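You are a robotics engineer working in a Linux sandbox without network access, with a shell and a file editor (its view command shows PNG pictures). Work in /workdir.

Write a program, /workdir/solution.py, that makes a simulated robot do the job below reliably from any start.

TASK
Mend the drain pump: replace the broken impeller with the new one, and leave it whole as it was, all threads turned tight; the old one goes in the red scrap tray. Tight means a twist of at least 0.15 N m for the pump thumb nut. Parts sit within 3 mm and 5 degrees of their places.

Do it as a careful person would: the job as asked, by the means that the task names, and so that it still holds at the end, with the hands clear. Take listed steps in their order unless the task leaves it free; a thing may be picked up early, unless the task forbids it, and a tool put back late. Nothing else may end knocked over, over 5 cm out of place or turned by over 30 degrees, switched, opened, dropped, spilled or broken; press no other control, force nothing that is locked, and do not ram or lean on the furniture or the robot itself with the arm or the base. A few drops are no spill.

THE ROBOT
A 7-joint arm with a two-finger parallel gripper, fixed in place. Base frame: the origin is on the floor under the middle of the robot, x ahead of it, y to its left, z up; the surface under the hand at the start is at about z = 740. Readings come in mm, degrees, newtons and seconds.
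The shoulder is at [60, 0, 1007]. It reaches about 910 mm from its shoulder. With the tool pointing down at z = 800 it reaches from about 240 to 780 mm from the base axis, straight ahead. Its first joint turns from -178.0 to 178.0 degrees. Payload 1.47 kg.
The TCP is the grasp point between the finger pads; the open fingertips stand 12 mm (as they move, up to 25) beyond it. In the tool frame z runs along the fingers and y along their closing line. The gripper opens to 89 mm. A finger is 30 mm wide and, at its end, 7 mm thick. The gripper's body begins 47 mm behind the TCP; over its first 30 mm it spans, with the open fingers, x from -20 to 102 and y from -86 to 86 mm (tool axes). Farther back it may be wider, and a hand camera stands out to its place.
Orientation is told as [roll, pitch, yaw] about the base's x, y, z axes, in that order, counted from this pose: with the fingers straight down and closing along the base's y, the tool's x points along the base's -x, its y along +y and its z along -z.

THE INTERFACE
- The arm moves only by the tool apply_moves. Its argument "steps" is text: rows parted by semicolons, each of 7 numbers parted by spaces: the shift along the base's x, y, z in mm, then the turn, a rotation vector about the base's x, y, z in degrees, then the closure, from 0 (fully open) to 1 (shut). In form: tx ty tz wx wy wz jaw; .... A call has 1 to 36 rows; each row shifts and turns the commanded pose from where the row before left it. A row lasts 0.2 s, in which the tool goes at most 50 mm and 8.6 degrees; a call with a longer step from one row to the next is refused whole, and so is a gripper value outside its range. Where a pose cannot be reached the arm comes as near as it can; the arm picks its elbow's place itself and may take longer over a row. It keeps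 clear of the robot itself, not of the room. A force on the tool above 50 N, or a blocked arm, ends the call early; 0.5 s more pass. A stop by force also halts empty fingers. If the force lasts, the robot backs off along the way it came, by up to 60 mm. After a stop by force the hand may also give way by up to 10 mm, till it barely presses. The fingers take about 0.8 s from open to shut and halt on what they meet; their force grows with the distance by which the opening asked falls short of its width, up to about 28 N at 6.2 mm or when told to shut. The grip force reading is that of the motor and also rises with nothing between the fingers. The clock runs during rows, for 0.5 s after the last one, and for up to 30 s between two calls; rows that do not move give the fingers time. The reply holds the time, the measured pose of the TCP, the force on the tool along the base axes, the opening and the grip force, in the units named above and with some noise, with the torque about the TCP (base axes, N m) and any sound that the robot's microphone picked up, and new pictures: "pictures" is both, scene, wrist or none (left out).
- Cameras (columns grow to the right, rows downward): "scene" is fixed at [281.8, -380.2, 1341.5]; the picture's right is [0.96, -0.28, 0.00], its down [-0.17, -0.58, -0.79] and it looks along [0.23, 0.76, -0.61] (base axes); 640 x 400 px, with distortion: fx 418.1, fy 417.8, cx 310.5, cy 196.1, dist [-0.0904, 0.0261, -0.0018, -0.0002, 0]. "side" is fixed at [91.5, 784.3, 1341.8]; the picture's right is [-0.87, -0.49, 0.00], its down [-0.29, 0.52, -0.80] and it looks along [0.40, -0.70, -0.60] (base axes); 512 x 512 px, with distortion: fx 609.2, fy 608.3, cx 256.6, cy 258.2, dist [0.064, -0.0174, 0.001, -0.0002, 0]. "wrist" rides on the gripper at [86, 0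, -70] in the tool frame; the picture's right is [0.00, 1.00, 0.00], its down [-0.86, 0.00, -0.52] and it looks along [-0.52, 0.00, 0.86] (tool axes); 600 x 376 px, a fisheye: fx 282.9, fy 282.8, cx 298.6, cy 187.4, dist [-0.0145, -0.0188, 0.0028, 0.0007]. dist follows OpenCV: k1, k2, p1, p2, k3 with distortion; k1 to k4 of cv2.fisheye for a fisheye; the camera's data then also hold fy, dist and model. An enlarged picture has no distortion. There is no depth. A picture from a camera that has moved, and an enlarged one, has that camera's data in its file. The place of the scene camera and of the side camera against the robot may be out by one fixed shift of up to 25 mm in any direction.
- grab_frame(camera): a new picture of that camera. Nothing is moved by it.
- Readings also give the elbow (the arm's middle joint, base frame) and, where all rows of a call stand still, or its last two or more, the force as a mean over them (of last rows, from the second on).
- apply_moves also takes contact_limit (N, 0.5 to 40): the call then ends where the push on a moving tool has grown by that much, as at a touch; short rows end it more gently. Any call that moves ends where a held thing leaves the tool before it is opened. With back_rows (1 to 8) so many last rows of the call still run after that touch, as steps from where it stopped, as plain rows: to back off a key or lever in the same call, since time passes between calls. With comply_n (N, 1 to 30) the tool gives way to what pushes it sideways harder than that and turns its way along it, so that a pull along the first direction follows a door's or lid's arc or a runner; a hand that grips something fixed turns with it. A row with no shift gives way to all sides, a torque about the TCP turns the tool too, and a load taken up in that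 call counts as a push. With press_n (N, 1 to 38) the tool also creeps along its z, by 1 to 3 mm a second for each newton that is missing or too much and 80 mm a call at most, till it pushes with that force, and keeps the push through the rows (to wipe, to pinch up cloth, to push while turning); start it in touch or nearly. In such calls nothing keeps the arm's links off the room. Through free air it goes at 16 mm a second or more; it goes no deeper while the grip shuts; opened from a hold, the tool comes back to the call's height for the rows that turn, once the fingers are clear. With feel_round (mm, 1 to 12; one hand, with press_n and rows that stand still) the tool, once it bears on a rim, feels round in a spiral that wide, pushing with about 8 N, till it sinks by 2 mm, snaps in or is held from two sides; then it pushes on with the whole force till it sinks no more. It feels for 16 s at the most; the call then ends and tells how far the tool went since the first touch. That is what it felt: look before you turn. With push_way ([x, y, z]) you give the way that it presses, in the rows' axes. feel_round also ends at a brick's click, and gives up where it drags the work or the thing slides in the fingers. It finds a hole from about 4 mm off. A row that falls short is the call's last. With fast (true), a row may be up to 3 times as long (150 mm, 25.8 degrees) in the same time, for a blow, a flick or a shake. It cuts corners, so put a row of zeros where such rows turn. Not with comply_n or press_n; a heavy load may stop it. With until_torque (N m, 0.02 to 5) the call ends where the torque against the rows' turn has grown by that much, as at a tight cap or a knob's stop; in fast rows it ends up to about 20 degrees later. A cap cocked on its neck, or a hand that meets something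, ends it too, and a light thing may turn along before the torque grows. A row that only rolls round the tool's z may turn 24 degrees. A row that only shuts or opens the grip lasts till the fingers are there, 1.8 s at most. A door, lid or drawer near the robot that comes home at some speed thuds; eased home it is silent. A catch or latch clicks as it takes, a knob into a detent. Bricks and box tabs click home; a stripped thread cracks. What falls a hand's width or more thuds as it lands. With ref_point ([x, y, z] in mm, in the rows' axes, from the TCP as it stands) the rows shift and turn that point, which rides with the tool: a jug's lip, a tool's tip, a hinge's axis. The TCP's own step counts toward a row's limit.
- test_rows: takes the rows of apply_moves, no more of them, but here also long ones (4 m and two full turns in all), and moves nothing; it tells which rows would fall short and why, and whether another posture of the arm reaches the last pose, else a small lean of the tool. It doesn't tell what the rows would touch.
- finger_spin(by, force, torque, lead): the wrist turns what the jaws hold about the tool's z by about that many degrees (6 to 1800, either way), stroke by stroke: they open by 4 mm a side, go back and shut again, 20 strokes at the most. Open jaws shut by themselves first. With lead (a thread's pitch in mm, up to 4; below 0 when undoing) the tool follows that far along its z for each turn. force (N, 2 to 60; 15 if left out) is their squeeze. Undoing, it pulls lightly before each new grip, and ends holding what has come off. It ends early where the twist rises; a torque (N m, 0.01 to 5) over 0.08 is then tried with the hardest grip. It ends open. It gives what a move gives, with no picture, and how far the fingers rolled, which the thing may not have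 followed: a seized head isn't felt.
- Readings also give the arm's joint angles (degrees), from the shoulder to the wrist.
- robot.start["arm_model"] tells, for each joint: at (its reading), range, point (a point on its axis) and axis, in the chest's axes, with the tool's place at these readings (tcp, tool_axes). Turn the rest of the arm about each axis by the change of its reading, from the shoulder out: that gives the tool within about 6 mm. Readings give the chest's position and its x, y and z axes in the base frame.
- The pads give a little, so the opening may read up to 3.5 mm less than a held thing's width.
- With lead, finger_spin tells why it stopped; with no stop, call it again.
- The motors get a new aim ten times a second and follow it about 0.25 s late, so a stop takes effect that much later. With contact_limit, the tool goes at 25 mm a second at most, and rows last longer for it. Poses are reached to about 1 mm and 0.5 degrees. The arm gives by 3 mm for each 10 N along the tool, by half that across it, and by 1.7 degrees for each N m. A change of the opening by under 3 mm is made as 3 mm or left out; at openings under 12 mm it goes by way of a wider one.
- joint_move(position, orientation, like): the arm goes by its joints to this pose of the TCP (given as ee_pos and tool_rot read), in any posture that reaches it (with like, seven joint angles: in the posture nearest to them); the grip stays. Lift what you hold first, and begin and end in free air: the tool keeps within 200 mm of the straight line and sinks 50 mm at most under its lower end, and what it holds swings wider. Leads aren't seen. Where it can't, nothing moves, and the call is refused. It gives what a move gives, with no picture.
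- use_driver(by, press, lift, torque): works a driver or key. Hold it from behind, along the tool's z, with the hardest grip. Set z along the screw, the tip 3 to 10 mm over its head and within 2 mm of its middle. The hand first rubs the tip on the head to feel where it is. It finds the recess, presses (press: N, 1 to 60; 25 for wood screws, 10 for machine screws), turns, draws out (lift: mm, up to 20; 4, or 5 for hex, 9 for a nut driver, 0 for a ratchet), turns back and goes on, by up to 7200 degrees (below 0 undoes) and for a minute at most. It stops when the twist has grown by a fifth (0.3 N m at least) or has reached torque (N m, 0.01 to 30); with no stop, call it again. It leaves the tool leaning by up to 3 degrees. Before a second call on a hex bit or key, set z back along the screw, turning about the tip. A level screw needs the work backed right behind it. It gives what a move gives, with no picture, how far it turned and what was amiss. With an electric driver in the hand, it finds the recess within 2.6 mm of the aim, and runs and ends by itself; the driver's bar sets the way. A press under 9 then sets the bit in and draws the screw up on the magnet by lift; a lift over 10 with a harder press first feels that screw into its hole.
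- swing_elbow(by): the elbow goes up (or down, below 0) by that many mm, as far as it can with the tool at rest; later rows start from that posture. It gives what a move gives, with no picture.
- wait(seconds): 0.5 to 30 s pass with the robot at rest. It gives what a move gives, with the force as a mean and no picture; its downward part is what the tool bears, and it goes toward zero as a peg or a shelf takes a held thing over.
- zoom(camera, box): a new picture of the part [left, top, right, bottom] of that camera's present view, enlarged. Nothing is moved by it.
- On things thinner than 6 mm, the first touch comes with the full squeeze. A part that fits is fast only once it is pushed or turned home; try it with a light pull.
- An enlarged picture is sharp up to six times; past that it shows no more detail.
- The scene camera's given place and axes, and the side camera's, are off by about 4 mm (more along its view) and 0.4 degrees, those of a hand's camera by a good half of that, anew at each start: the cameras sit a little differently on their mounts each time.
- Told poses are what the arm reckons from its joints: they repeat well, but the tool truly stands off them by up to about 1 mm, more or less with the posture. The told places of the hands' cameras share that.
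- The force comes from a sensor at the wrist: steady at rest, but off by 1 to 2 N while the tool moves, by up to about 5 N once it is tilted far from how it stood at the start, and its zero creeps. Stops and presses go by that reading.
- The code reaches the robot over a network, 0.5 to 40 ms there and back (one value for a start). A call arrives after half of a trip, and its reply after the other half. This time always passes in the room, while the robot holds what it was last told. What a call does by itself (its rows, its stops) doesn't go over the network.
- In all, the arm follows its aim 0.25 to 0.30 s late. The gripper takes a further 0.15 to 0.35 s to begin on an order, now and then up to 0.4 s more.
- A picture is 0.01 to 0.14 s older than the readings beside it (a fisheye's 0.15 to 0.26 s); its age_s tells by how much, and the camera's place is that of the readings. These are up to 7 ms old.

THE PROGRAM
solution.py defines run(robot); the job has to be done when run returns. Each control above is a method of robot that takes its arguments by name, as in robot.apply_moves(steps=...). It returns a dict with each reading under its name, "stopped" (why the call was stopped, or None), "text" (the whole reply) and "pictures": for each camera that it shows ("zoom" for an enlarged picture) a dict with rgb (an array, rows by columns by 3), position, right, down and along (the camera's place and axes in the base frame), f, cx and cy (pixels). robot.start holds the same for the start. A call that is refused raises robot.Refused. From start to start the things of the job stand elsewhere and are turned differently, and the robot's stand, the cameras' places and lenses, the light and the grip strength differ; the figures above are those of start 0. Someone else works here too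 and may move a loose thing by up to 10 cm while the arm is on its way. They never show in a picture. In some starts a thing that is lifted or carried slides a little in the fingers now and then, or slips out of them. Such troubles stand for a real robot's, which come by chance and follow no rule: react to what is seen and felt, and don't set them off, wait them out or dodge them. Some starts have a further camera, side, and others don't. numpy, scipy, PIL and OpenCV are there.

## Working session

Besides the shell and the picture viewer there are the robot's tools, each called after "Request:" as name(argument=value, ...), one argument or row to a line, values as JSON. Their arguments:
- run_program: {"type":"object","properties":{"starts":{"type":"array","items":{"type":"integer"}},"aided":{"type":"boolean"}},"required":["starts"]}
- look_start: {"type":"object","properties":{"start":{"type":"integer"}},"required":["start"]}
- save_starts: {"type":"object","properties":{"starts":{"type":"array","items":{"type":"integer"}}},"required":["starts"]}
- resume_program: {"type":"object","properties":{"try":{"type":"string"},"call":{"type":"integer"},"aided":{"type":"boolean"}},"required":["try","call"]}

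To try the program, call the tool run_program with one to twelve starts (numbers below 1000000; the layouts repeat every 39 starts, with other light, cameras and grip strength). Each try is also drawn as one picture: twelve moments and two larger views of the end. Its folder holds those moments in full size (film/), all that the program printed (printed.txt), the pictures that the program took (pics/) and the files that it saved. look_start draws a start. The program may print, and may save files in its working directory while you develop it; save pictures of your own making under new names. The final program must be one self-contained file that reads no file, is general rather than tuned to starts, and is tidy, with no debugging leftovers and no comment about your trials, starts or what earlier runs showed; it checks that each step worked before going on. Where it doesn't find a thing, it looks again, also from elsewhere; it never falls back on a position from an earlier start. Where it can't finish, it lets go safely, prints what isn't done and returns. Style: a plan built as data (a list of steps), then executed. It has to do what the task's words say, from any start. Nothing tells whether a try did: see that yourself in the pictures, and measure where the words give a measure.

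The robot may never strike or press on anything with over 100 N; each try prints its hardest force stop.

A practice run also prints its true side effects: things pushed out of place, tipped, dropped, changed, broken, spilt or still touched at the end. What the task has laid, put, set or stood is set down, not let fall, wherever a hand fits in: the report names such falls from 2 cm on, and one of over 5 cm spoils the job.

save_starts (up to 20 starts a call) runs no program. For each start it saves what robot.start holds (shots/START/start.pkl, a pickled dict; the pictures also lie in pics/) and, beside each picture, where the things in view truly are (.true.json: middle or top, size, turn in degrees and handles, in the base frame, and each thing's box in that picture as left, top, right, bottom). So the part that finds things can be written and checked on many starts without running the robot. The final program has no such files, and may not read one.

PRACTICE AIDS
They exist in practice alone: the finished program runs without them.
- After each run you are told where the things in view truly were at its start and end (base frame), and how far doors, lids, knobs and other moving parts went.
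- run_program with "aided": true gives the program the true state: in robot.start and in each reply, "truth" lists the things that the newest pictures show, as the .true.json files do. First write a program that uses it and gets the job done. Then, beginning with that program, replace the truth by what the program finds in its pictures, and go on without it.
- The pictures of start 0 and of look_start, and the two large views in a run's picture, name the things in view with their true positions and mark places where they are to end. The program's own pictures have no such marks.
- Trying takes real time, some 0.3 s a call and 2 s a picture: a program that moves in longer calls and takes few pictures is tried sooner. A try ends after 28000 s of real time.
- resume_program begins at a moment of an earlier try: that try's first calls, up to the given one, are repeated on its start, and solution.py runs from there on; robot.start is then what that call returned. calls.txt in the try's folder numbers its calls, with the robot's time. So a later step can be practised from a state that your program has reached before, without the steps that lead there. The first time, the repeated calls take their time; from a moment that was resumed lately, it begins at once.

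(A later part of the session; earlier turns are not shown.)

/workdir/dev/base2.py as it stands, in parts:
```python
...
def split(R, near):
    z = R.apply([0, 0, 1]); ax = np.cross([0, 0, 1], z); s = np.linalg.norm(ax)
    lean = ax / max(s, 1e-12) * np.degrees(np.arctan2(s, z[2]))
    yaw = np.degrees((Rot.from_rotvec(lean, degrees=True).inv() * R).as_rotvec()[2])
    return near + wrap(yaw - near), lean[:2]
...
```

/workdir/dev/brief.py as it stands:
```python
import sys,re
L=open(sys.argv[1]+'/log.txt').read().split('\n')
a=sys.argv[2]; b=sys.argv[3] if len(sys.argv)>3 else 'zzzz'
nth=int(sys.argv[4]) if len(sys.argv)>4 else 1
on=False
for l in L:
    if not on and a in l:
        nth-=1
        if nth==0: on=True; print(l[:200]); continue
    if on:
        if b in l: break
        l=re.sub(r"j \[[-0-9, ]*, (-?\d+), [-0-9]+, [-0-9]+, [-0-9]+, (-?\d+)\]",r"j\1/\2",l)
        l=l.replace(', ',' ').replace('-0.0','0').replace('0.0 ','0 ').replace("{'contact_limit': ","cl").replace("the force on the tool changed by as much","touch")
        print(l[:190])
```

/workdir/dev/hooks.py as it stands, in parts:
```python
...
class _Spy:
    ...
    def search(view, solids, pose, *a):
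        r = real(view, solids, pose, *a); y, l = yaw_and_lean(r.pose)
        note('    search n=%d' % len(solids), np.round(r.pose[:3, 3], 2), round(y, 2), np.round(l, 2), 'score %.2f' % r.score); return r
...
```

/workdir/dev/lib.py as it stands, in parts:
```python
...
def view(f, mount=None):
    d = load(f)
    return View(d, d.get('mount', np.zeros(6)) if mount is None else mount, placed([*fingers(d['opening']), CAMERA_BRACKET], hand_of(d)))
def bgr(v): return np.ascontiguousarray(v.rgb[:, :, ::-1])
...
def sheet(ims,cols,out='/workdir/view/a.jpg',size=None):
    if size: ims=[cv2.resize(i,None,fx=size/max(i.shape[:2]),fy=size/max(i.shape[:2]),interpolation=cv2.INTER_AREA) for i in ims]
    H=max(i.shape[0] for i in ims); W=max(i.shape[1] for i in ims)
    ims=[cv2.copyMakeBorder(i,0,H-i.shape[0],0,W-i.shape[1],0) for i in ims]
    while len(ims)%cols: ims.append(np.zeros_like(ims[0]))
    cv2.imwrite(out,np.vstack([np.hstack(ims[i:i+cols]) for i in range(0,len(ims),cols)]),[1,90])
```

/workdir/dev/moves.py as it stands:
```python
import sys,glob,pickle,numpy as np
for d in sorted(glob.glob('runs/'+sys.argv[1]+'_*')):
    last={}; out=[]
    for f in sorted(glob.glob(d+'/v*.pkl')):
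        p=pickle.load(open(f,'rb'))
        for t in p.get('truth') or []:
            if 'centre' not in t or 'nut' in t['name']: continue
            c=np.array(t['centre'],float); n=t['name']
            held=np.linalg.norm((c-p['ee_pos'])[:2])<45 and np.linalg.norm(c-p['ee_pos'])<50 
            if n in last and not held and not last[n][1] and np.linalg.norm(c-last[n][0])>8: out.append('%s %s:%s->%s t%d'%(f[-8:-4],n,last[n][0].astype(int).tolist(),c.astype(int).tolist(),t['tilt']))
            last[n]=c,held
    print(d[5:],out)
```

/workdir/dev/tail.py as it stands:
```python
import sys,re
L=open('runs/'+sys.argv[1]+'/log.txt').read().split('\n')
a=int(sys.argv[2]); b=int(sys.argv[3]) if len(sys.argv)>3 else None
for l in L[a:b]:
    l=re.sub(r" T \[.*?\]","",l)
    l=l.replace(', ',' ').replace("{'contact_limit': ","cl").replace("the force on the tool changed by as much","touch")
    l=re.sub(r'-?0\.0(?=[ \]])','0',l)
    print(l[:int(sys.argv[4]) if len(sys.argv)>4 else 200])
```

Request:
run_program(
  starts=[39,45,47,48,70,52,53,54,55,56,57,58],
  aided=true,
)

```text
start 39: the program ran to its end; ended at 955 s after 623 calls; force stops 0; side effects: none; picture: runs/025_start39/film.png
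truly, at the start (base frame, mm): pump motor middle [523.0, 233.0, 797.0], turned -46.0 degrees; pump housing middle [514.0, 224.0, 818.0], turned -46.0 degrees; pump cover middle [523.0, 233.0, 851.0], turned -46.0 degrees; new impeller middle [449.0, 479.0, 755.0], turned 124.0 degrees; pump thumb nut middle [488.0, 269.0, 850.0], turned -46.0 degrees; pump thumb nut middle [558.0, 197.0, 850.0], turned -46.0 degrees; red scrap tray top [466.0, 45.0, 744.0], turned -84.0 degrees; parts tray middle [435.0, 483.0, 747.0], turned -86.0 degrees
truly, at the end (base frame, mm): pump motor middle [524.0, 233.0, 797.0], turned -48.0 degrees; pump housing middle [515.0, 225.0, 818.0], turned -48.0 degrees; pump cover middle [523.0, 233.0, 851.0], turned -48.0 degrees; new impeller middle [524.0, 233.0, 819.0], turned 132.0 degrees; pump thumb nut middle [490.0, 270.0, 850.0], turned -8.0 degrees; pump thumb nut middle [557.0, 196.0, 850.0], turned 167.0 degrees; broken impeller middle [467.0, 42.0, 755.0], turned 0.0 degrees; red scrap tray top [466.0, 45.0, 744.0], turned -84.0 degrees; leaflet middle [737.0, 191.0, 873.0], turned -89.0 degrees; red scrap tray middle [466.0, 45.0, 747.0], turned -84.0 degrees; parts tray middle [435.0, 483.0, 747.0], turned -86.0 degrees
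The pump is mended.

start 45: the program ran to its end; ended at 972 s after 631 calls; force stops 0; side effects: none; picture: runs/025_start45/film.png
truly, at the start (base frame, mm): pump motor middle [577.0, 274.0, 797.0], turned -77.0 degrees; pump housing middle [565.0, 271.0, 818.0], turned -77.0 degrees; pump cover middle [577.0, 274.0, 851.0], turned -77.0 degrees; new impeller middle [678.0, 549.0, 755.0], turned 79.0 degrees; pump thumb nut middle [566.0, 323.0, 850.0], turned -77.0 degrees; pump thumb nut middle [588.0, 225.0, 850.0], turned -77.0 degrees; red scrap tray top [683.0, 72.0, 744.0], turned -63.0 degrees
truly, at the end (base frame, mm): pump motor middle [577.0, 274.0, 797.0], turned -78.0 degrees; pump housing middle [565.0, 272.0, 818.0], turned -78.0 degrees; pump cover middle [577.0, 275.0, 851.0], turned -78.0 degrees; new impeller middle [577.0, 274.0, 819.0], turned 12.0 degrees; pump thumb nut middle [567.0, 323.0, 850.0], turned -128.0 degrees; pump thumb nut middle [587.0, 225.0, 850.0], turned 46.0 degrees; broken impeller middle [690.0, 74.0, 755.0], turned 180.0 degrees; red scrap tray top [683.0, 72.0, 744.0], turned -63.0 degrees; red scrap tray middle [683.0, 72.0, 747.0], turned -63.0 degrees; leaflet middle [928.0, 348.0, 873.0], turned -94.0 degrees; parts tray middle [642.0, 557.0, 747.0], turned -69.0 degrees
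The pump is mended.

start 47: the program ran to its end; ended at 992 s after 673 calls; force stops 0; side effects: none; picture: runs/025_start47/film.png
truly, at the start (base frame, mm): pump motor middle [692.0, 249.0, 797.0], turned -110.0 degrees; pump housing middle [681.0, 253.0, 818.0], turned -110.0 degrees; pump cover middle [692.0, 249.0, 851.0], turned -110.0 degrees; new impeller middle [677.0, 563.0, 755.0], turned -112.0 degrees; pump thumb nut middle [709.0, 296.0, 850.0], turned -110.0 degrees; pump thumb nut middle [675.0, 202.0, 850.0], turned -110.0 degrees; red scrap tray top [658.0, 28.0, 744.0], turned -77.0 degrees
truly, at the end (base frame, mm): pump motor middle [694.0, 250.0, 797.0], turned -110.0 degrees; pump housing middle [683.0, 254.0, 818.0], turned -111.0 degrees; pump cover middle [694.0, 250.0, 851.0], turned -110.0 degrees; new impeller middle [694.0, 250.0, 819.0], turned -111.0 degrees; pump thumb nut middle [712.0, 297.0, 850.0], turned 42.0 degrees; pump thumb nut middle [677.0, 203.0, 850.0], turned 41.0 degrees; broken impeller middle [665.0, 26.0, 755.0], turned 180.0 degrees; red scrap tray top [658.0, 28.0, 744.0], turned -77.0 degrees; leaflet middle [894.0, 253.0, 873.0], turned -89.0 degrees; red scrap tray middle [658.0, 28.0, 747.0], turned -77.0 degrees; parts tray middle [623.0, 526.0, 747.0], turned -79.0 degrees
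The pump is mended.

start 48: the program ran to its end; ended at 451 s after 285 calls; force stops 0; side effects: none; picture: runs/025_start48/film.png
truly, at the start (base frame, mm): pump motor middle [644.0, 199.0, 797.0], turned -124.0 degrees; pump housing middle [634.0, 206.0, 818.0], turned -124.0 degrees; pump cover middle [644.0, 199.0, 851.0], turned -124.0 degrees; new impeller middle [645.0, 493.0, 755.0], turned 96.0 degrees; pump thumb nut middle [672.0, 240.0, 850.0], turned -124.0 degrees; pump thumb nut middle [616.0, 158.0, 850.0], turned -124.0 degrees; red scrap tray top [555.0, -1.0, 744.0], turned -105.0 degrees; red scrap tray middle [555.0, -1.0, 747.0], turned -105.0 degrees
truly, at the end (base frame, mm): pump motor middle [643.0, 199.0, 797.0], turned -124.0 degrees; pump housing middle [477.0, 157.0, 756.0], turned -124.0 degrees; pump cover middle [715.0, -18.0, 757.0], turned -94.0 degrees; new impeller middle [498.0, 295.0, 751.0], turned 90.0 degrees; pump thumb nut middle [510.0, 234.0, 750.0], turned -25.0 degrees; pump thumb nut middle [667.0, 66.0, 750.0], turned -180.0 degrees; broken impeller middle [559.0, 307.0, 751.0], turned -124.0 degrees; red scrap tray top [555.0, -1.0, 744.0], turned -105.0 degrees; parts tray middle [617.0, 469.0, 747.0], turned -82.0 degrees; leaflet middle [899.0, 188.0, 873.0], turned -86.0 degrees; red scrap tray middle [555.0, -1.0, 747.0], turned -105.0 degrees
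Stopped: the old impeller does not come off. Not done: put the old impeller in the scrap tray; press the new impeller on; put the housing on; put the cover on; put the first nut on; screw the first nut down; put the second nut on; screw the second nut down; tighten the first nut; tighten the second nut.

start 70: the program ran to its end; ended at 77 s after 44 calls; force stops 0; side effects: none; picture: runs/025_start70/film.png
truly, at the start (base frame, mm): pump motor middle [532.0, 390.0, 797.0], turned -68.0 degrees; pump housing middle [520.0, 385.0, 818.0], turned -68.0 degrees; pump cover middle [532.0, 390.0, 851.0], turned -68.0 degrees; new impeller middle [577.0, 687.0, 755.0], turned 117.0 degrees; pump thumb nut middle [514.0, 436.0, 850.0], turned -68.0 degrees; pump thumb nut middle [551.0, 343.0, 850.0], turned -68.0 degrees; red scrap tray top [582.0, 168.0, 744.0], turned -106.0 degrees
truly, at the end (base frame, mm): pump motor middle [532.0, 390.0, 797.0], turned -68.0 degrees; pump housing middle [520.0, 385.0, 818.0], turned -68.0 degrees; pump cover middle [532.0, 390.0, 851.0], turned -68.0 degrees; new impeller middle [638.0, 722.0, 755.0], turned 115.0 degrees; pump thumb nut middle [514.0, 436.0, 850.0], turned -68.0 degrees; pump thumb nut middle [551.0, 343.0, 850.0], turned -68.0 degrees; red scrap tray top [582.0, 168.0, 744.0], turned -106.0 degrees; parts tray middle [581.0, 688.0, 747.0], turned -107.0 degrees; leaflet middle [880.0, 415.0, 873.0], turned -90.0 degrees
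Stopped: the new impeller lies out of reach. Not done: bring the new impeller within reach; undo the first nut; take the first nut off; undo the second nut; take the second nut off; take the cover off; take the housing off; put the old impeller in the scrap tray; press the new impeller on; put the housing on; put the cover on; put the first nut on; screw the first nut down; put the second nut on; screw the second nut down; tighten the first nut; tighten the second nut.

start 52: the program ran to its end; ended at 942 s after 630 calls; force stops 0; side effects: none; picture: runs/025_start52/film.png
truly, at the start (base frame, mm): pump motor middle [618.0, 232.0, 797.0], turned -92.0 degrees; pump housing middle [605.0, 232.0, 818.0], turned -92.0 degrees; pump cover middle [618.0, 232.0, 851.0], turned -92.0 degrees; new impeller middle [631.0, 479.0, 755.0], turned -172.0 degrees; pump thumb nut middle [619.0, 282.0, 850.0], turned -92.0 degrees; pump thumb nut middle [616.0, 182.0, 850.0], turned -92.0 degrees; red scrap tray top [570.0, 19.0, 744.0], turned -58.0 degrees; red scrap tray middle [570.0, 19.0, 747.0], turned -58.0 degrees
truly, at the end (base frame, mm): pump motor middle [617.0, 232.0, 797.0], turned -92.0 degrees; pump housing middle [605.0, 233.0, 818.0], turned -92.0 degrees; pump cover middle [617.0, 233.0, 851.0], turned -92.0 degrees; new impeller middle [617.0, 232.0, 819.0], turned 88.0 degrees; pump thumb nut middle [619.0, 282.0, 850.0], turned 40.0 degrees; pump thumb nut middle [616.0, 182.0, 850.0], turned -135.0 degrees; broken impeller middle [571.0, 17.0, 755.0], turned -180.0 degrees; red scrap tray top [570.0, 19.0, 744.0], turned -58.0 degrees; red scrap tray middle [570.0, 19.0, 747.0], turned -58.0 degrees; leaflet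 middle [892.0, 250.0, 873.0], turned -102.0 degrees; parts tray middle [566.0, 507.0, 747.0], turned -90.0 degrees
The pump is mended.

start 53: the program ran to its end; ended at 947 s after 636 calls; force stops 0; side effects: none; picture: runs/025_start53/film.png
truly, at the start (base frame, mm): pump motor middle [579.0, 272.0, 797.0], turned -91.0 degrees; pump housing middle [567.0, 273.0, 818.0], turned -91.0 degrees; pump cover middle [579.0, 272.0, 851.0], turned -91.0 degrees; new impeller middle [670.0, 564.0, 755.0], turned -106.0 degrees; pump thumb nut middle [580.0, 322.0, 850.0], turned -91.0 degrees; pump thumb nut middle [578.0, 222.0, 850.0], turned -91.0 degrees; red scrap tray top [623.0, 87.0, 744.0], turned -79.0 degrees
truly, at the end (base frame, mm): pump motor middle [576.0, 272.0, 797.0], turned -92.0 degrees; pump housing middle [563.0, 273.0, 818.0], turned -92.0 degrees; pump cover middle [576.0, 272.0, 851.0], turned -92.0 degrees; new impeller middle [576.0, 272.0, 819.0], turned 178.0 degrees; pump thumb nut middle [578.0, 322.0, 850.0], turned 42.0 degrees; pump thumb nut middle [574.0, 222.0, 850.0], turned -169.0 degrees; broken impeller middle [623.0, 86.0, 755.0], turned -180.0 degrees; red scrap tray top [623.0, 87.0, 744.0], turned -79.0 degrees; red scrap tray middle [623.0, 87.0, 747.0], turned -79.0 degrees; leaflet middle [886.0, 271.0, 873.0], turned -89.0 degrees; parts tray middle [593.0, 580.0, 747.0], turned -115.0 degrees
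The pump is mended.

start 54: the program ran to its end; ended at 952 s after 621 calls; force stops 0; side effects: none; picture: runs/025_start54/film.png
truly, at the start (base frame, mm): pump motor middle [599.0, 228.0, 797.0], turned -92.0 degrees; pump housing middle [586.0, 228.0, 818.0], turned -92.0 degrees; pump cover middle [599.0, 228.0, 851.0], turned -92.0 degrees; new impeller middle [610.0, 481.0, 755.0], turned 26.0 degrees; pump thumb nut middle [601.0, 278.0, 850.0], turned -92.0 degrees; pump thumb nut middle [597.0, 178.0, 850.0], turned -92.0 degrees; red scrap tray top [621.0, 25.0, 744.0], turned -67.0 degrees; parts tray middle [602.0, 467.0, 747.0], turned -91.0 degrees
truly, at the end (base frame, mm): pump motor middle [595.0, 227.0, 797.0], turned -93.0 degrees; pump housing middle [584.0, 228.0, 818.0], turned -93.0 degrees; pump cover middle [596.0, 227.0, 851.0], turned -93.0 degrees; new impeller middle [595.0, 227.0, 819.0], turned -3.0 degrees; pump thumb nut middle [598.0, 277.0, 850.0], turned 26.0 degrees; pump thumb nut middle [593.0, 177.0, 850.0], turned -137.0 degrees; broken impeller middle [627.0, 23.0, 755.0], turned -179.0 degrees; red scrap tray top [621.0, 25.0, 744.0], turned -67.0 degrees; red scrap tray middle [621.0, 25.0, 747.0], turned -67.0 degrees; leaflet middle [844.0, 211.0, 873.0], turned -88.0 degrees; parts tray middle [602.0, 467.0, 747.0], turned -91.0 degrees
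The pump is mended.

start 55: the program ran to its end; ended at 937 s after 636 calls; force stops 0; side effects: none; picture: runs/025_start55/film.png
truly, at the start (base frame, mm): pump motor middle [448.0, 302.0, 797.0], turned -100.0 degrees; pump housing middle [436.0, 304.0, 818.0], turned -100.0 degrees; pump cover middle [448.0, 302.0, 851.0], turned -100.0 degrees; new impeller middle [568.0, 584.0, 755.0], turned 146.0 degrees; pump thumb nut middle [457.0, 352.0, 850.0], turned -100.0 degrees; pump thumb nut middle [440.0, 253.0, 850.0], turned -100.0 degrees; red scrap tray top [500.0, 77.0, 744.0], turned -69.0 degrees
truly, at the end (base frame, mm): pump motor middle [448.0, 303.0, 797.0], turned -100.0 degrees; pump housing middle [437.0, 306.0, 818.0], turned -100.0 degrees; pump cover middle [448.0, 304.0, 851.0], turned -100.0 degrees; new impeller middle [448.0, 303.0, 819.0], turned 169.0 degrees; pump thumb nut middle [457.0, 352.0, 850.0], turned -146.0 degrees; pump thumb nut middle [439.0, 254.0, 850.0], turned 50.0 degrees; broken impeller middle [505.0, 73.0, 755.0], turned 180.0 degrees; red scrap tray top [500.0, 77.0, 744.0], turned -69.0 degrees; red scrap tray middle [500.0, 77.0, 747.0], turned -69.0 degrees; leaflet middle [804.0, 302.0, 873.0], turned -91.0 degrees; parts tray middle [514.0, 596.0, 747.0], turned -110.0 degrees
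The pump is mended.

start 56: the program ran to its end; ended at 958 s after 632 calls; force stops 0; side effects: none; picture: runs/025_start56/film.png
truly, at the start (base frame, mm): pump motor middle [521.0, 213.0, 797.0], turned -81.0 degrees; pump housing middle [509.0, 211.0, 818.0], turned -81.0 degrees; pump cover middle [521.0, 213.0, 851.0], turned -81.0 degrees; new impeller middle [464.0, 411.0, 755.0], turned 94.0 degrees; pump thumb nut middle [513.0, 263.0, 850.0], turned -81.0 degrees; pump thumb nut middle [529.0, 164.0, 850.0], turned -81.0 degrees; red scrap tray top [437.0, 8.0, 744.0], turned -115.0 degrees; red scrap tray middle [437.0, 8.0, 747.0], turned -115.0 degrees
truly, at the end (base frame, mm): pump motor middle [516.0, 214.0, 797.0], turned -80.0 degrees; pump housing middle [504.0, 212.0, 818.0], turned -80.0 degrees; pump cover middle [516.0, 214.0, 851.0], turned -80.0 degrees; new impeller middle [516.0, 214.0, 819.0], turned 100.0 degrees; pump thumb nut middle [507.0, 264.0, 850.0], turned -155.0 degrees; pump thumb nut middle [524.0, 165.0, 850.0], turned 17.0 degrees; broken impeller middle [439.0, 8.0, 755.0], turned -180.0 degrees; red scrap tray top [437.0, 8.0, 744.0], turned -115.0 degrees; leaflet middle [753.0, 142.0, 873.0], turned -90.0 degrees; red scrap tray middle [437.0, 8.0, 747.0], turned -115.0 degrees; parts tray middle [466.0, 466.0, 747.0], turned -100.0 degrees
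The pump is mended.

start 57: the program ran to its end; ended at 933 s after 629 calls; force stops 0; side effects: none; picture: runs/025_start57/film.png
truly, at the start (base frame, mm): pump motor middle [476.0, 276.0, 797.0], turned -86.0 degrees; pump housing middle [463.0, 275.0, 818.0], turned -86.0 degrees; pump cover middle [476.0, 276.0, 851.0], turned -86.0 degrees; new impeller middle [492.0, 575.0, 755.0], turned 99.0 degrees; pump thumb nut middle [472.0, 326.0, 850.0], turned -86.0 degrees; pump thumb nut middle [479.0, 226.0, 850.0], turned -86.0 degrees; red scrap tray top [406.0, 75.0, 744.0], turned -105.0 degrees
truly, at the end (base frame, mm): pump motor middle [476.0, 276.0, 797.0], turned -86.0 degrees; pump housing middle [464.0, 275.0, 818.0], turned -86.0 degrees; pump cover middle [477.0, 276.0, 851.0], turned -86.0 degrees; new impeller middle [476.0, 276.0, 819.0], turned -85.0 degrees; pump thumb nut middle [472.0, 326.0, 850.0], turned -135.0 degrees; pump thumb nut middle [480.0, 226.0, 850.0], turned -127.0 degrees; broken impeller middle [404.0, 69.0, 755.0], turned -160.0 degrees; red scrap tray top [406.0, 75.0, 744.0], turned -105.0 degrees; red scrap tray middle [406.0, 75.0, 747.0], turned -105.0 degrees; leaflet middle [725.0, 377.0, 873.0], turned -71.0 degrees; parts tray middle [407.0, 594.0, 747.0], turned -86.0 degrees
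The pump is mended.

start 58: the program ran to its end; ended at 901 s after 604 calls; force stops 0; side effects: none; picture: runs/025_start58/film.png
truly, at the start (base frame, mm): pump motor middle [455.0, 294.0, 797.0], turned -110.0 degrees; pump housing middle [444.0, 298.0, 818.0], turned -110.0 degrees; pump cover middle [455.0, 294.0, 851.0], turned -110.0 degrees; new impeller middle [411.0, 535.0, 755.0], turned -39.0 degrees; pump thumb nut middle [473.0, 341.0, 850.0], turned -110.0 degrees; pump thumb nut middle [438.0, 247.0, 850.0], turned -110.0 degrees; red scrap tray top [444.0, 102.0, 744.0], turned -87.0 degrees; red scrap tray middle [444.0, 102.0, 747.0], turned -87.0 degrees
truly, at the end (base frame, mm): pump motor middle [453.0, 294.0, 797.0], turned -111.0 degrees; pump housing middle [441.0, 298.0, 818.0], turned -112.0 degrees; pump cover middle [453.0, 294.0, 851.0], turned -112.0 degrees; new impeller middle [453.0, 294.0, 819.0], turned -21.0 degrees; pump thumb nut middle [471.0, 340.0, 850.0], turned -129.0 degrees; pump thumb nut middle [434.0, 247.0, 850.0], turned 53.0 degrees; broken impeller middle [442.0, 103.0, 755.0], turned -160.0 degrees; red scrap tray top [444.0, 102.0, 744.0], turned -87.0 degrees; red scrap tray middle [444.0, 102.0, 747.0], turned -87.0 degrees; leaflet middle [750.0, 346.0, 873.0], turned -98.0 degrees; parts tray middle [458.0, 581.0, 747.0], turned -104.0 degrees
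The pump is mended.
```

```bash
cd /workdir; python3 dev/stats.py 025; python3 dev/moves.py 025; python3 dev/tail.py 025_start48 -26 | cut -c1-175; echo; python3 dev/tail.py 025_start70 -22 | cut -c1-175
```

```text
025_start39 pop-10 new:feel snap23 t? t? T T
025_start45 pop-7 snap30 second:feel T t? T
025_start47 pop-8 SURVEY snap25 T T
025_start48 pop-6
025_start52 pop-6 new:feel snap17 second:feel T T
025_start53 new:slide[5,1,-5,5,3,0] pop-9 snap29 T t? T
025_start54 new:slide[1,-1,-3,0,0,1] pop-8 old:slide[2,-1,0,-1,0,0] new:feel snap17 second:feel T T
025_start55 pop-6 snap30 T t? T
025_start56 pop-7 snap16 housing:feel first:feel first:slide[0,1,-4,0,0,0] T T
025_start57 pop-7 new:feel snap16 T t? t? T
025_start58 pop-8 snap29 T T
025_start70 new:DROP(pick z788 L56) new:DROP(pick z788 L57)
025_start39 []
025_start45 []
025_start47 ['v018 new impeller:[569, 341, 751]->[495, 325, 751] t0']
025_start48 []
025_start52 []
025_start53 []
025_start54 []
025_start55 []
025_start56 []
025_start57 []
025_start58 []
025_start70 ['v014 new impeller:[577, 687, 755]->[638, 722, 755] t0']
  t431.4 7x [-0.1 -0.1 -19.6 0 0 0] j0.65 cl5.0} -> [643.6 197.5 841.4] [-0.1 0 -123.6] F [0 -0.4 0.1] op 30.8 j [8 36 14 88 -10 57 -32] 
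  t432.5 1x [0 0 0 0 0 0] j1.00  -> [642.6 198.2 841.4] [-0.2 0 -123.6] F [-1.07 0.09 0.25] op 14.8 j [8 36 14 88 -10 57 -32] 
  t433.7 3x [0 0 0 0 0 0] j1.00  -> [642.6 198.2 841.4] [-0.2 0 -123.6] F [-1.63 1.42 0.01] op 14.8 j [8 36 14 88 -10 57 -32] 
    GRIP [  0.34   0.   -34.3 ] -0.36 [ 0.2 -0. ] None
# lift_off ['old impeller']
  t434.5 1x [-0.3 0.3 1.5 0 0 0] j1.00  -> [642.6 198.2 841.4] [-0.2 0 -123.6] F [-1.0 2.0 -1.5] op 14.8 j [8 36 14 88 -10 57 -32] 
  t435.3 1x [-0.2 0.4 1.5 0 0 0] j1.00  -> [642.6 198.2 841.5] [-0.2 0 -123.6] F [1.7 1.9 -4.8] op 14.8 j [8 36 14 88 -10 57 -32] 
  t436.1 1x [0.3 0.4 1.5 0 0 0] j1.00  -> [642.6 198.2 841.5] [-0.2 0 -123.6] F [2.7 2.3 -6.3] op 14.8 j [8 36 14 88 -10 57 -32] 
  t436.8 1x [0.5 0.5 1.5 0 0 0] j1.00  -> [643.6 198.5 849.5] [-0.1 0 -123.7] F [-5.1 -1.9 0] op 14.8 j [8 36 14 88 -10 58 -32] ['heard: pop']
# carry []
  t438.4 4x [0 0 15.0 0 0 0] j1.00 cl10.0} -> [643.9 199.1 862.5] [0.1 0.2 -123.7] F [0.1 -0.4 -0.2] op 14.8 j [8 35 14 87 -9 59 -32] 
  t441.2 11x [-85.2 107.1 -64.2 0.1 0.2 0.2] j1.00  -> [558.7 306.1 798.1] [0.1 0.2 -123.7] F [0.3 -0.4 -0.2] op 14.8 j [18 35 16 100 -12 47 -17] 
# set_down []
# measure_grip []
  PIC v026 zoom mot(643,199,797 y-124 t0) hou(477,157,756 y-124 t0) cov(715,-18,757 y-94 t0) new(498,295,751 y90 t0) nut(510,234,750 y-25 t0) nut(667,66,750 y-180 t0) bro(559,
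    search n=4 [558.84 305.7  763.68] -124.06 [-0.35  0.14] score 0.93
    search n=4 [556.61 302.69 757.68] -125.55 [ 0.02 -0.12] score 0.76
    GRIP [  0.37   0.28 -34.42] -0.72 [ 0.18 -0.57] True
  t445.4 15x [-0.5 -0.1 -28.8 0.5 -0.2 0.4] j1.00 cl3.5} -> [559.3 306.4 773.8] [-0.2 0.5 -123.2] F [0 -0.5 0.6] op 14.8 j [18 37 15 100 -12 44 -17] ['stopped in row 15: touch
# release ['old impeller']
  t446.8 1x [0 0 0 0 0 0] j0.65  -> [558.6 305.8 773.8] [-0.2 0.5 -123.2] F [0.11 -0.47 0.21] op 30.8 j [18 37 15 100 -12 44 -17] 
  t448.6 6x [0 0 26.0 0 0 0] j0.65 cl8.0} -> [558.8 306.0 799.7] [-0.2 0.6 -123.2] F [0 -0.3 0] op 30.8 j [18 34 16 100 -12 47 -18] 
    -> set_down True
  t449.8 1x [0 0 0 0 0 0] j0.52  -> [558.8 306.0 799.7] [-0.2 0.6 -123.2] F [0.12 -0.37 -0.02] op 42.8 j [18 34 16 100 -12 47 -18] 
  t451.3 5x [0 0 190.3 0 0 0] j0.52  -> [558.3 306.5 989.4] [-0.2 0.6 -123.2] F [0.2 -0.4 -0.5] op 42.8 j [17 23 19 85 -7 73 -21] 


    search n=6 [577.72 686.71 744.04] 26.57 [-0.  0.] score 0.80
  t59.2 1x [0 0 0 0 0 0] j0.65  -> [511.9 598.5 910.9] [0.3 25.8 -126.7] F [0.44 -0.17 0.03] op 30.4 j [55 42 -3 76 3 37 -2] 
  t60.5 3x [61.4 82.4 -2.0 11.4 -8.6 0] j0.65  -> [572.7 680.4 907.5] [0 40.1 -126.8] F [0.9 0.1 -0.2] op 30.4 j [54 64 -2 46 3 30 -2] 
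  t62.0 5x [0 0 -99.5 0 0 0] j0.65  -> [572.9 680.6 810] [0 40.3 -126.7] F [0.5 -0.22 -0.14] op 30.4 j [54 73 -1 45 3 22 -2] 
  PIC v013 zoom mot(532,390,797 y-68 t0) hou(520,385,818 y-68 t0) cov(532,390,851 y-68 t0) new(577,687,755 y117 t0) nut(514,436,850 y-68 t0) nut(551,343,850 y-68 t0)
    search n=6 [577.64 687.65 746.2 ] 26.09 [-0.  0.] score 0.99
    fit n=6 views=2 [577.75 686.88 743.81] 26.37 score 0.72
  t63.4 2x [0 1.1 -4.2 -0.1 0 -0.6] j0.65  -> [573.1 681.9 805.1] [0 40.2 -127.2] F [0.4 -0.1 0.4] op 30.4 j [54 75 -2 43 3 22 -1] 
  t65.2 6x [0 0 -15.5 0 0 -0.1] j0.65 cl5.0} -> [573.2 681.1 788.7] [0 40.1 -127.7] F [0.5 -0.2 0.2] op 30.4 j [54 77 -2 41 3 22 0] 
  t66.3 1x [0 0 0 0 0 0] j1.00  -> [573.2 681.1 788.6] [0 40.1 -127.7] F [0.51 -0.24 0.2] op 0 j [54 77 -2 41 3 22 0] 
  t67.5 3x [0 0 0 0 0 0] j1.00  -> [573.1 681.1 788.7] [0 40.1 -127.7] F [0.5 -0.22 0.19] op 0 j [54 77 -2 41 3 22 0] 
# release ['new impeller']
  t68.9 1x [0 0 0 0 0 0] j0.65  -> [573.2 681.1 788.7] [0 40.1 -127.7] F [0.48 -0.22 0.18] op 30.8 j [54 77 -2 41 3 22 0] 
  t70.6 6x [0 0 26.0 0 0 0] j0.65 cl8.0} -> [573.2 681.3 814.7] [0 40.1 -127.7] F [0.5 -0.3 -0.1] op 30.8 j [54 73 -2 44 2 23 0] 
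# look_near ['new impeller']
  t71.9 3x [0 0 93.0 0 0 0] j0.65  -> [573.0 681.2 908.0] [0 40.2 -127.7] F [0.8 0.1 0] op 30.8 j [54 64 -2 45 2 31 0] 
  t73.5 5x [-62.2 -82.4 2.0 -11.3 8.6 0.6] j0.65  -> [510.9 598.4 909.7] [0 25.7 -127.0] F [-0.16 -0.77 -0.16] op 30.8 j [56 42 -4 76 4 37 -2] 
  PIC v014 zoom mot(532,390,797 y-68 t0) hou(520,385,818 y-68 t0) cov(532,390,851 y-68 t0) new(638,722,755 y115 t0) nut(514,436,850 y-68 t0) nut(551,343,850 y-68 t0)
    search n=6 [638.96 720.44 743.47] 24.54 [-0.  0.] score 0.70
  t75.5 1x [0 0 0 0 0 0] j0.52  -> [511.0 598.6 909.9] [0 25.7 -127.0] F [0.29 -0.2 0.01] op 42.8 j [56 42 -4 76 4 37 -2] 
  t77.5 3x [0 0 80.1 0 0 0] j0.52  -> [511.3 599.0 989.6] [0 25.7 -127.0] F [0 -0.3 0.1] op 42.8 j [55 39 -4 68 3 48 -1] 
```

```bash
cd /workdir && cat > dev/nuts.py <<'E'
import sys,re,glob,json,numpy as np
for d in sorted(glob.glob('runs/'+sys.argv[1]+'_*')):
    L=open(d+'/log.txt').read().split('\n'); out=[]; on=False; tracks=[]
    for l in L:
        if l.startswith('# screw_down'): on=True
        if on and 'PIC' in l:
            m0=re.search(r'mot\((\d+),(-?\d+),\d+ y(-?\d+)',l)
            for m in re.finditer(r'nut\((\d+),(-?\d+),(85\d) y(-?\d+)',l):
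                p=np.array([int(m[1]),int(m[2])]); y=int(m[4])-int(m0[3])
                t=[t for t in tracks if np.linalg.norm(t[0]-p)<30]
                if not t: tracks.append([p,y,[]]); continue
                v=(t[0][1]-y+180)%360-180
                if not t[0][2] or abs(t[0][2][-1]-v)>1: t[0][2].append(v)
        if on and 'finger_spin' in l: out.append('T' if 'rose to' in l else 't?')
        if on and 'until_torque' in l: out.append('|' if 'stopped' in l else '.')
    print(d[5:],[t[2] for t in tracks],''.join(out))
E
python3 dev/nuts.py 025; python3 dev/nuts.py 024; grep -n "# survey" runs/025_start47/log.txt; python3 dev/brief.py runs/025_start47 "# put_on ['new" "# pick ['hous" | grep -v "^  t" | sed -e 's/mot(.*cov([^)]*)//; s/nut(.*//' | head -30
```

```text
025_start39 [[4, 22], [0, 4]] ............|...........|t?t?TT
025_start45 [[1, 21], [0]] ...........|...........|Tt?T
025_start47 [[7, 20], [0]] ............|...........|TT
025_start48 [] 
025_start52 [[13, 19], [0, 3]] ............|...........|TT
025_start53 [[4, 16], [0, 12]] ...........|............|Tt?T
025_start54 [[3, 23], [0, 3]] ...........|...........|TT
025_start55 [[4, 20], [0, 9]] ............|............|Tt?T
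025_start56 [[12, 22], [0, 3]] ............|...........|TT
025_start57 [[12, 19], [0, 16]] ............|............|Tt?t?T
025_start58 [[3, 19], [0, 7]] ...........|............|TT
025_start70 [] 
024_start39 [] 
024_start41 [[2, 21], [4]] ...........|...........|TT
024_start43 [[4, 20], [3]] ............|...........|TT
024_start45 [] 
024_start46 [[-7, 20], [2]] ............|...........|t?t?TT
024_start47 [] 
024_start48 [] 
024_start49 [[3, 22], [2]] ...........|............|TT
024_start50 [[5, 20], [1]] ............|...........|TT
024_start51 [[4, 19], [6]] ...........|............|TT
024_start62 [[12, 20], [5]] ............|...........|TT
024_start70 [] 
3:# survey []
444:# survey []
# put_on ['new impeller']
# pick ['new impeller']
# look_near ['new impeller']
  PIC v030 zoom  new(495,325,751 y-124 t0) 
    search n=6 [484.59 332.69 742.08] 2.61 [-0.  0.] score 0.35
    search n=6 [675.46 224.96 741.93] -45.37 [-0.  0.] score 0.41
    search n=6 [684.09 290.06 741.83] -16.67 [-0.  0.] score 0.35
# survey []
  PIC v031 wrist  new(495,325,751 y-124 t0) 
  PIC v032 wrist  new(495,325,751 y-124 t0) 
  PIC v033 wrist  new(495,325,751 y-124 t0) 
  PIC v034 wrist  new(495,325,751 y-124 t0) 
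  PIC v035 wrist  new(495,325,751 y-124 t0) 
  PIC v036 wrist  new(495,325,751 y-124 t0) 
    search n=6 [496.79 326.38 740.77] -33.8 [-0.  0.] score 0.73
    search n=6 [498.67  86.77 742.  ] -9.64 [-0.  0.] score 0.30
    search n=6 [733.96 277.11 742.23] -59.2 [-0.  0.] score 0.39
    search n=6 [631.21 204.79 742.76] -64.61 [-0.  0.] score 0.39
    search n=6 [736.03 309.28 741.9 ] -52.49 [-0.  0.] score 0.33
# look_near ['new impeller']
  PIC v037 zoom  new(495,325,751 y-124 t0) 
    search n=6 [495.9  325.84 741.06] -33.38 [-0.  0.] score 0.78
  PIC v038 zoom  new(495,325,751 y-124 t0) 
    search n=6 [496.36 324.98 740.11] -33.46 [-0.  0.] score 0.98
    fit n=6 views=2 [495.97 325.72 740.72] -33.57 score 0.73
# release ['new impeller']
# look_near ['new impeller']
  PIC v039 zoom  new(495,325,751 y-123 t0) 
    search n=6 [496.25 325.34 740.82] -33.22 [-0.  0.] score 0.82
  PIC v040 zoom  new(495,325,751 y-123 t0) 
```

```bash
cd /workdir && n=$(grep -n "PIC v038" runs/025_start47/log.txt | cut -d: -f1); python3 dev/tail.py 025_start47 $((n-4)) $((n+22)) | grep -v PIC | cut -c1-170; echo; for r in 39 52 54 57; do python3 dev/brief.py runs/025_start$r "# set_on ['new" "feel_round" | grep "GRIP\|PUMP\|cl5" | tail -3 | cut -c1-150; done
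```

```text
  t509.8 1x [0 0 0 0 0 0] j0.65  -> [496.0 328.2 910.5] [0.1 11.8 -143.0] F [-0.19 -0.35 -0.14] op 30.8 j [13 11 25 118 -7 40 5] 
  t510.9 3x [-0.1 -2.2 -2.1 -8.8 8.3 19.5] j0.65  -> [496.1 325.5 908.6] [0 0 -123.6] F [0 -0.3 -0.1] op 30.8 j [13 19 26 105 -10 59 -13] 
  t512.5 5x [0 0 -106.9 0 0 0] j0.65  -> [496.8 325.9 800.7] [0 0 -123.5] F [0.26 -0.19 -0.47] op 30.8 j [16 29 23 110 -16 44 -9] 
    search n=6 [496.36 324.98 740.11] -33.46 [-0.  0.] score 0.98
    fit n=6 views=2 [495.97 325.72 740.72] -33.57 score 0.73
  t513.9 2x [0.2 -0.9 -6.8 0 0 -0.1] j0.65  -> [496.5 325.5 794.6] [0 0 -123.5] F [0 -0.2 -0.1] op 30.8 j [16 29 23 110 -16 44 -9] 
  t515.8 6x [0 -0.1 -15.5 0 0 0] j0.65 cl5.0} -> [497.0 325.3 783.8] [0 -0.1 -123.5] F [0.2 -0.1 0.5] op 31.1 j [16 31 22 110 -17 42 -8] ['stopped in row 6: touch a']
# release ['new impeller']
  t516.5 1x [0 0 0 0 0 0] j0.65  -> [496.7 325.2 783.7] [0 0 -123.5] F [0.1 -0.22 0.14] op 30.8 j [16 31 22 110 -17 42 -9] 
  t518.2 6x [0 0 26.0 0 0 0] j0.65 cl8.0} -> [496.7 325.3 810.1] [0 0 -123.5] F [0.1 -0.3 -0.2] op 30.8 j [15 28 23 110 -15 45 -10] 
# look_near ['new impeller']
  t519.4 3x [0 0 98.2 0 0 0] j0.65  -> [496.1 324.9 907.9] [0 0 -123.6] F [0.1 -0.2 -0.4] op 30.8 j [14 19 26 105 -10 58 -13] 
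  t520.9 5x [-0.1 -0.1 2.0 8.8 -8.4 -19.7] j0.65  -> [496.5 325.0 910.1] [0.1 12.0 -143.3] F [0.02 -0.24 -0.06] op 30.8 j [14 11 24 118 -7 40 5] 
    search n=6 [496.25 325.34 740.82] -33.22 [-0.  0.] score 0.82
  t522.4 1x [0 0 0 0 0 0] j0.65  -> [496.5 325.2 910.1] [0.1 12.0 -143.3] F [-0.12 -0.28 -0.06] op 30.8 j [14 11 24 118 -7 40 5] 
  t523.5 3x [-0.2 0.4 -2.0 -8.8 8.4 20] j0.65  -> [496.5 325.5 908.4] [0 0 -123.4] F [0.1 -0.1 0] op 30.8 j [14 19 26 105 -10 58 -13] 
  t525.1 5x [0 0 -107.1 0 0 0] j0.65  -> [496.0 325.2 800.4] [0 0 -123.5] F [0.29 -0.12 -0.53] op 30.8 j [16 29 22 110 -15 44 -10] 
    search n=6 [496.59 324.84 739.89] -33.32 [-0.  0.] score 0.98
    fit n=6 views=2 [496.51 325.01 740.07] -33.54 score 0.81
  t526.5 2x [0.4 -0.5 -6.8 0 0 0] j0.65  -> [496.7 324.4 793.7] [0 0 -123.5] F [0.1 -0.3 -0.1] op 30.8 j [16 29 22 110 -16 43 -9] 
  t528.2 6x [0 0.1 -15.3 0 0 0] j0.65 cl5.0} -> [496.2 324.8 778.0] [0 0 -123.5] F [0 -0.2 -0.1] op 30.8 j [17 31 21 110 -16 41 -9] 
  t529.5 1x [0 0 0 0 0 0] j1.00  -> [496.4 324.8 778.5] [0 0 -123.5] F [-0.02 -0.26 0.28] op 14.8 j [17 31 21 110 -16 42 -9] 
  t530.6 3x [0 0 0 0 0 0] j1.00  -> [496.5 324.9 778.5] [0 0 -123.5] F [-0.11 -0.29 0.23] op 14.8 j [17 31 21 110 -16 42 -9] 

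    GRIP [  0.45  -0.25 -39.34] -179.93 [ 0.01 -0.74] True
    PUMP [523.57 233.8  739.88] -45.87 True 
  t464.8 12x [0 -0.1 -17.9 0 -0.1 0.0] j1.00 cl5.0} -> [524.0 234.1 857.5] [-0.2 0.4 -136.1] F [-0.2 0.1 -0.1] T [03 0.07 0.01] op 14.9 j18/-12 ['stop
    GRIP [ -0.39  -0.36 -38.38] 89.92 [ 0.01 -0.31] True
    PUMP [616.81 233.   740.06] -91.87 True 
  t483.0 12x [-0.1 0 -18.0 0 0 0.0] j1.00 cl5.0} -> [616.6 232.9 857.2] [-0.2 0.4 178.2] F [-0.7 -0.3 0.6] T [0.01 07 02] op 14.8 j8/27 ['stopped in r
    GRIP [  1.47  -0.29 -38.96] -179.97 [-0.1   0.03] True
    PUMP [596.76 228.12 740.09] -92.23 True 
  t491.8 13x [0.2 0.1 -18.1 0 0 0] j1.00 cl5.0} -> [598.4 228.0 858.7] [-0.1 0 177.9] F [0 -0.4 0.2] T [01 0.02 0.03] op 14.8 j0/25 ['stopped in row 7
    GRIP [ -0.32   0.23 -40.05] -0.52 [ 0.07 -0.62] True
    PUMP [477.61 277.61 740.  ] -85.72 True 
  t457.7 13x [0.1 0.3 -18.0 0 0 0.0] j1.00 cl5.0} -> [477.0 277.2 858.4] [-0.1 0.8 -175.4] F [0.1 -0.2 -0.1] T [0.05 0.05 0.0] op 14.8 j19/34 ['stoppe
```

```bash
cd /workdir && grep "PIC v03[089]\|PIC v04[01]" runs/025_start47/log.txt; python3 - <<'E'
exec(open('/workdir/dev/lib.py').read())
sheet([bgr(view('runs/025_start47/v%03d.pkl'%i)) for i in (30,37,38)],3,size=420)
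E
```

```text
  PIC v030 zoom mot(694,250,797 y-110 t0) hou(487,107,756 y-110 t0) cov(502,258,763 y-110 t14) new(495,325,751 y-124 t0) nut(629,366,750 y123 t0) nut(570,175,750 y153 t0) bro(665,26,755 y180 t0)
  PIC v038 zoom mot(694,250,797 y-110 t0) hou(487,107,756 y-110 t0) cov(502,258,763 y-110 t14) new(495,325,751 y-124 t0) nut(629,366,750 y123 t0) nut(570,175,750 y153 t0) bro(665,26,755 y180 t0)
  PIC v039 zoom mot(694,250,797 y-110 t0) hou(487,107,756 y-110 t0) cov(501,259,757 y-111 t0) new(495,325,751 y-123 t0) nut(629,366,750 y123 t0) nut(570,175,750 y153 t0) bro(665,26,755 y180 t0)
  PIC v040 zoom mot(694,250,797 y-110 t0) hou(487,107,756 y-110 t0) cov(501,259,757 y-111 t0) new(495,325,751 y-123 t0) nut(629,366,750 y123 t0) nut(570,175,750 y153 t0) bro(665,26,755 y180 t0)
  PIC v041 zoom mot(694,250,797 y-110 t0) hou(487,107,756 y-110 t0) cov(501,259,757 y-111 t0) new(694,249,842 y-110 t0) nut(629,366,750 y123 t0) nut(570,175,750 y153 t0) bro(665,26,755 y180 t0)
```

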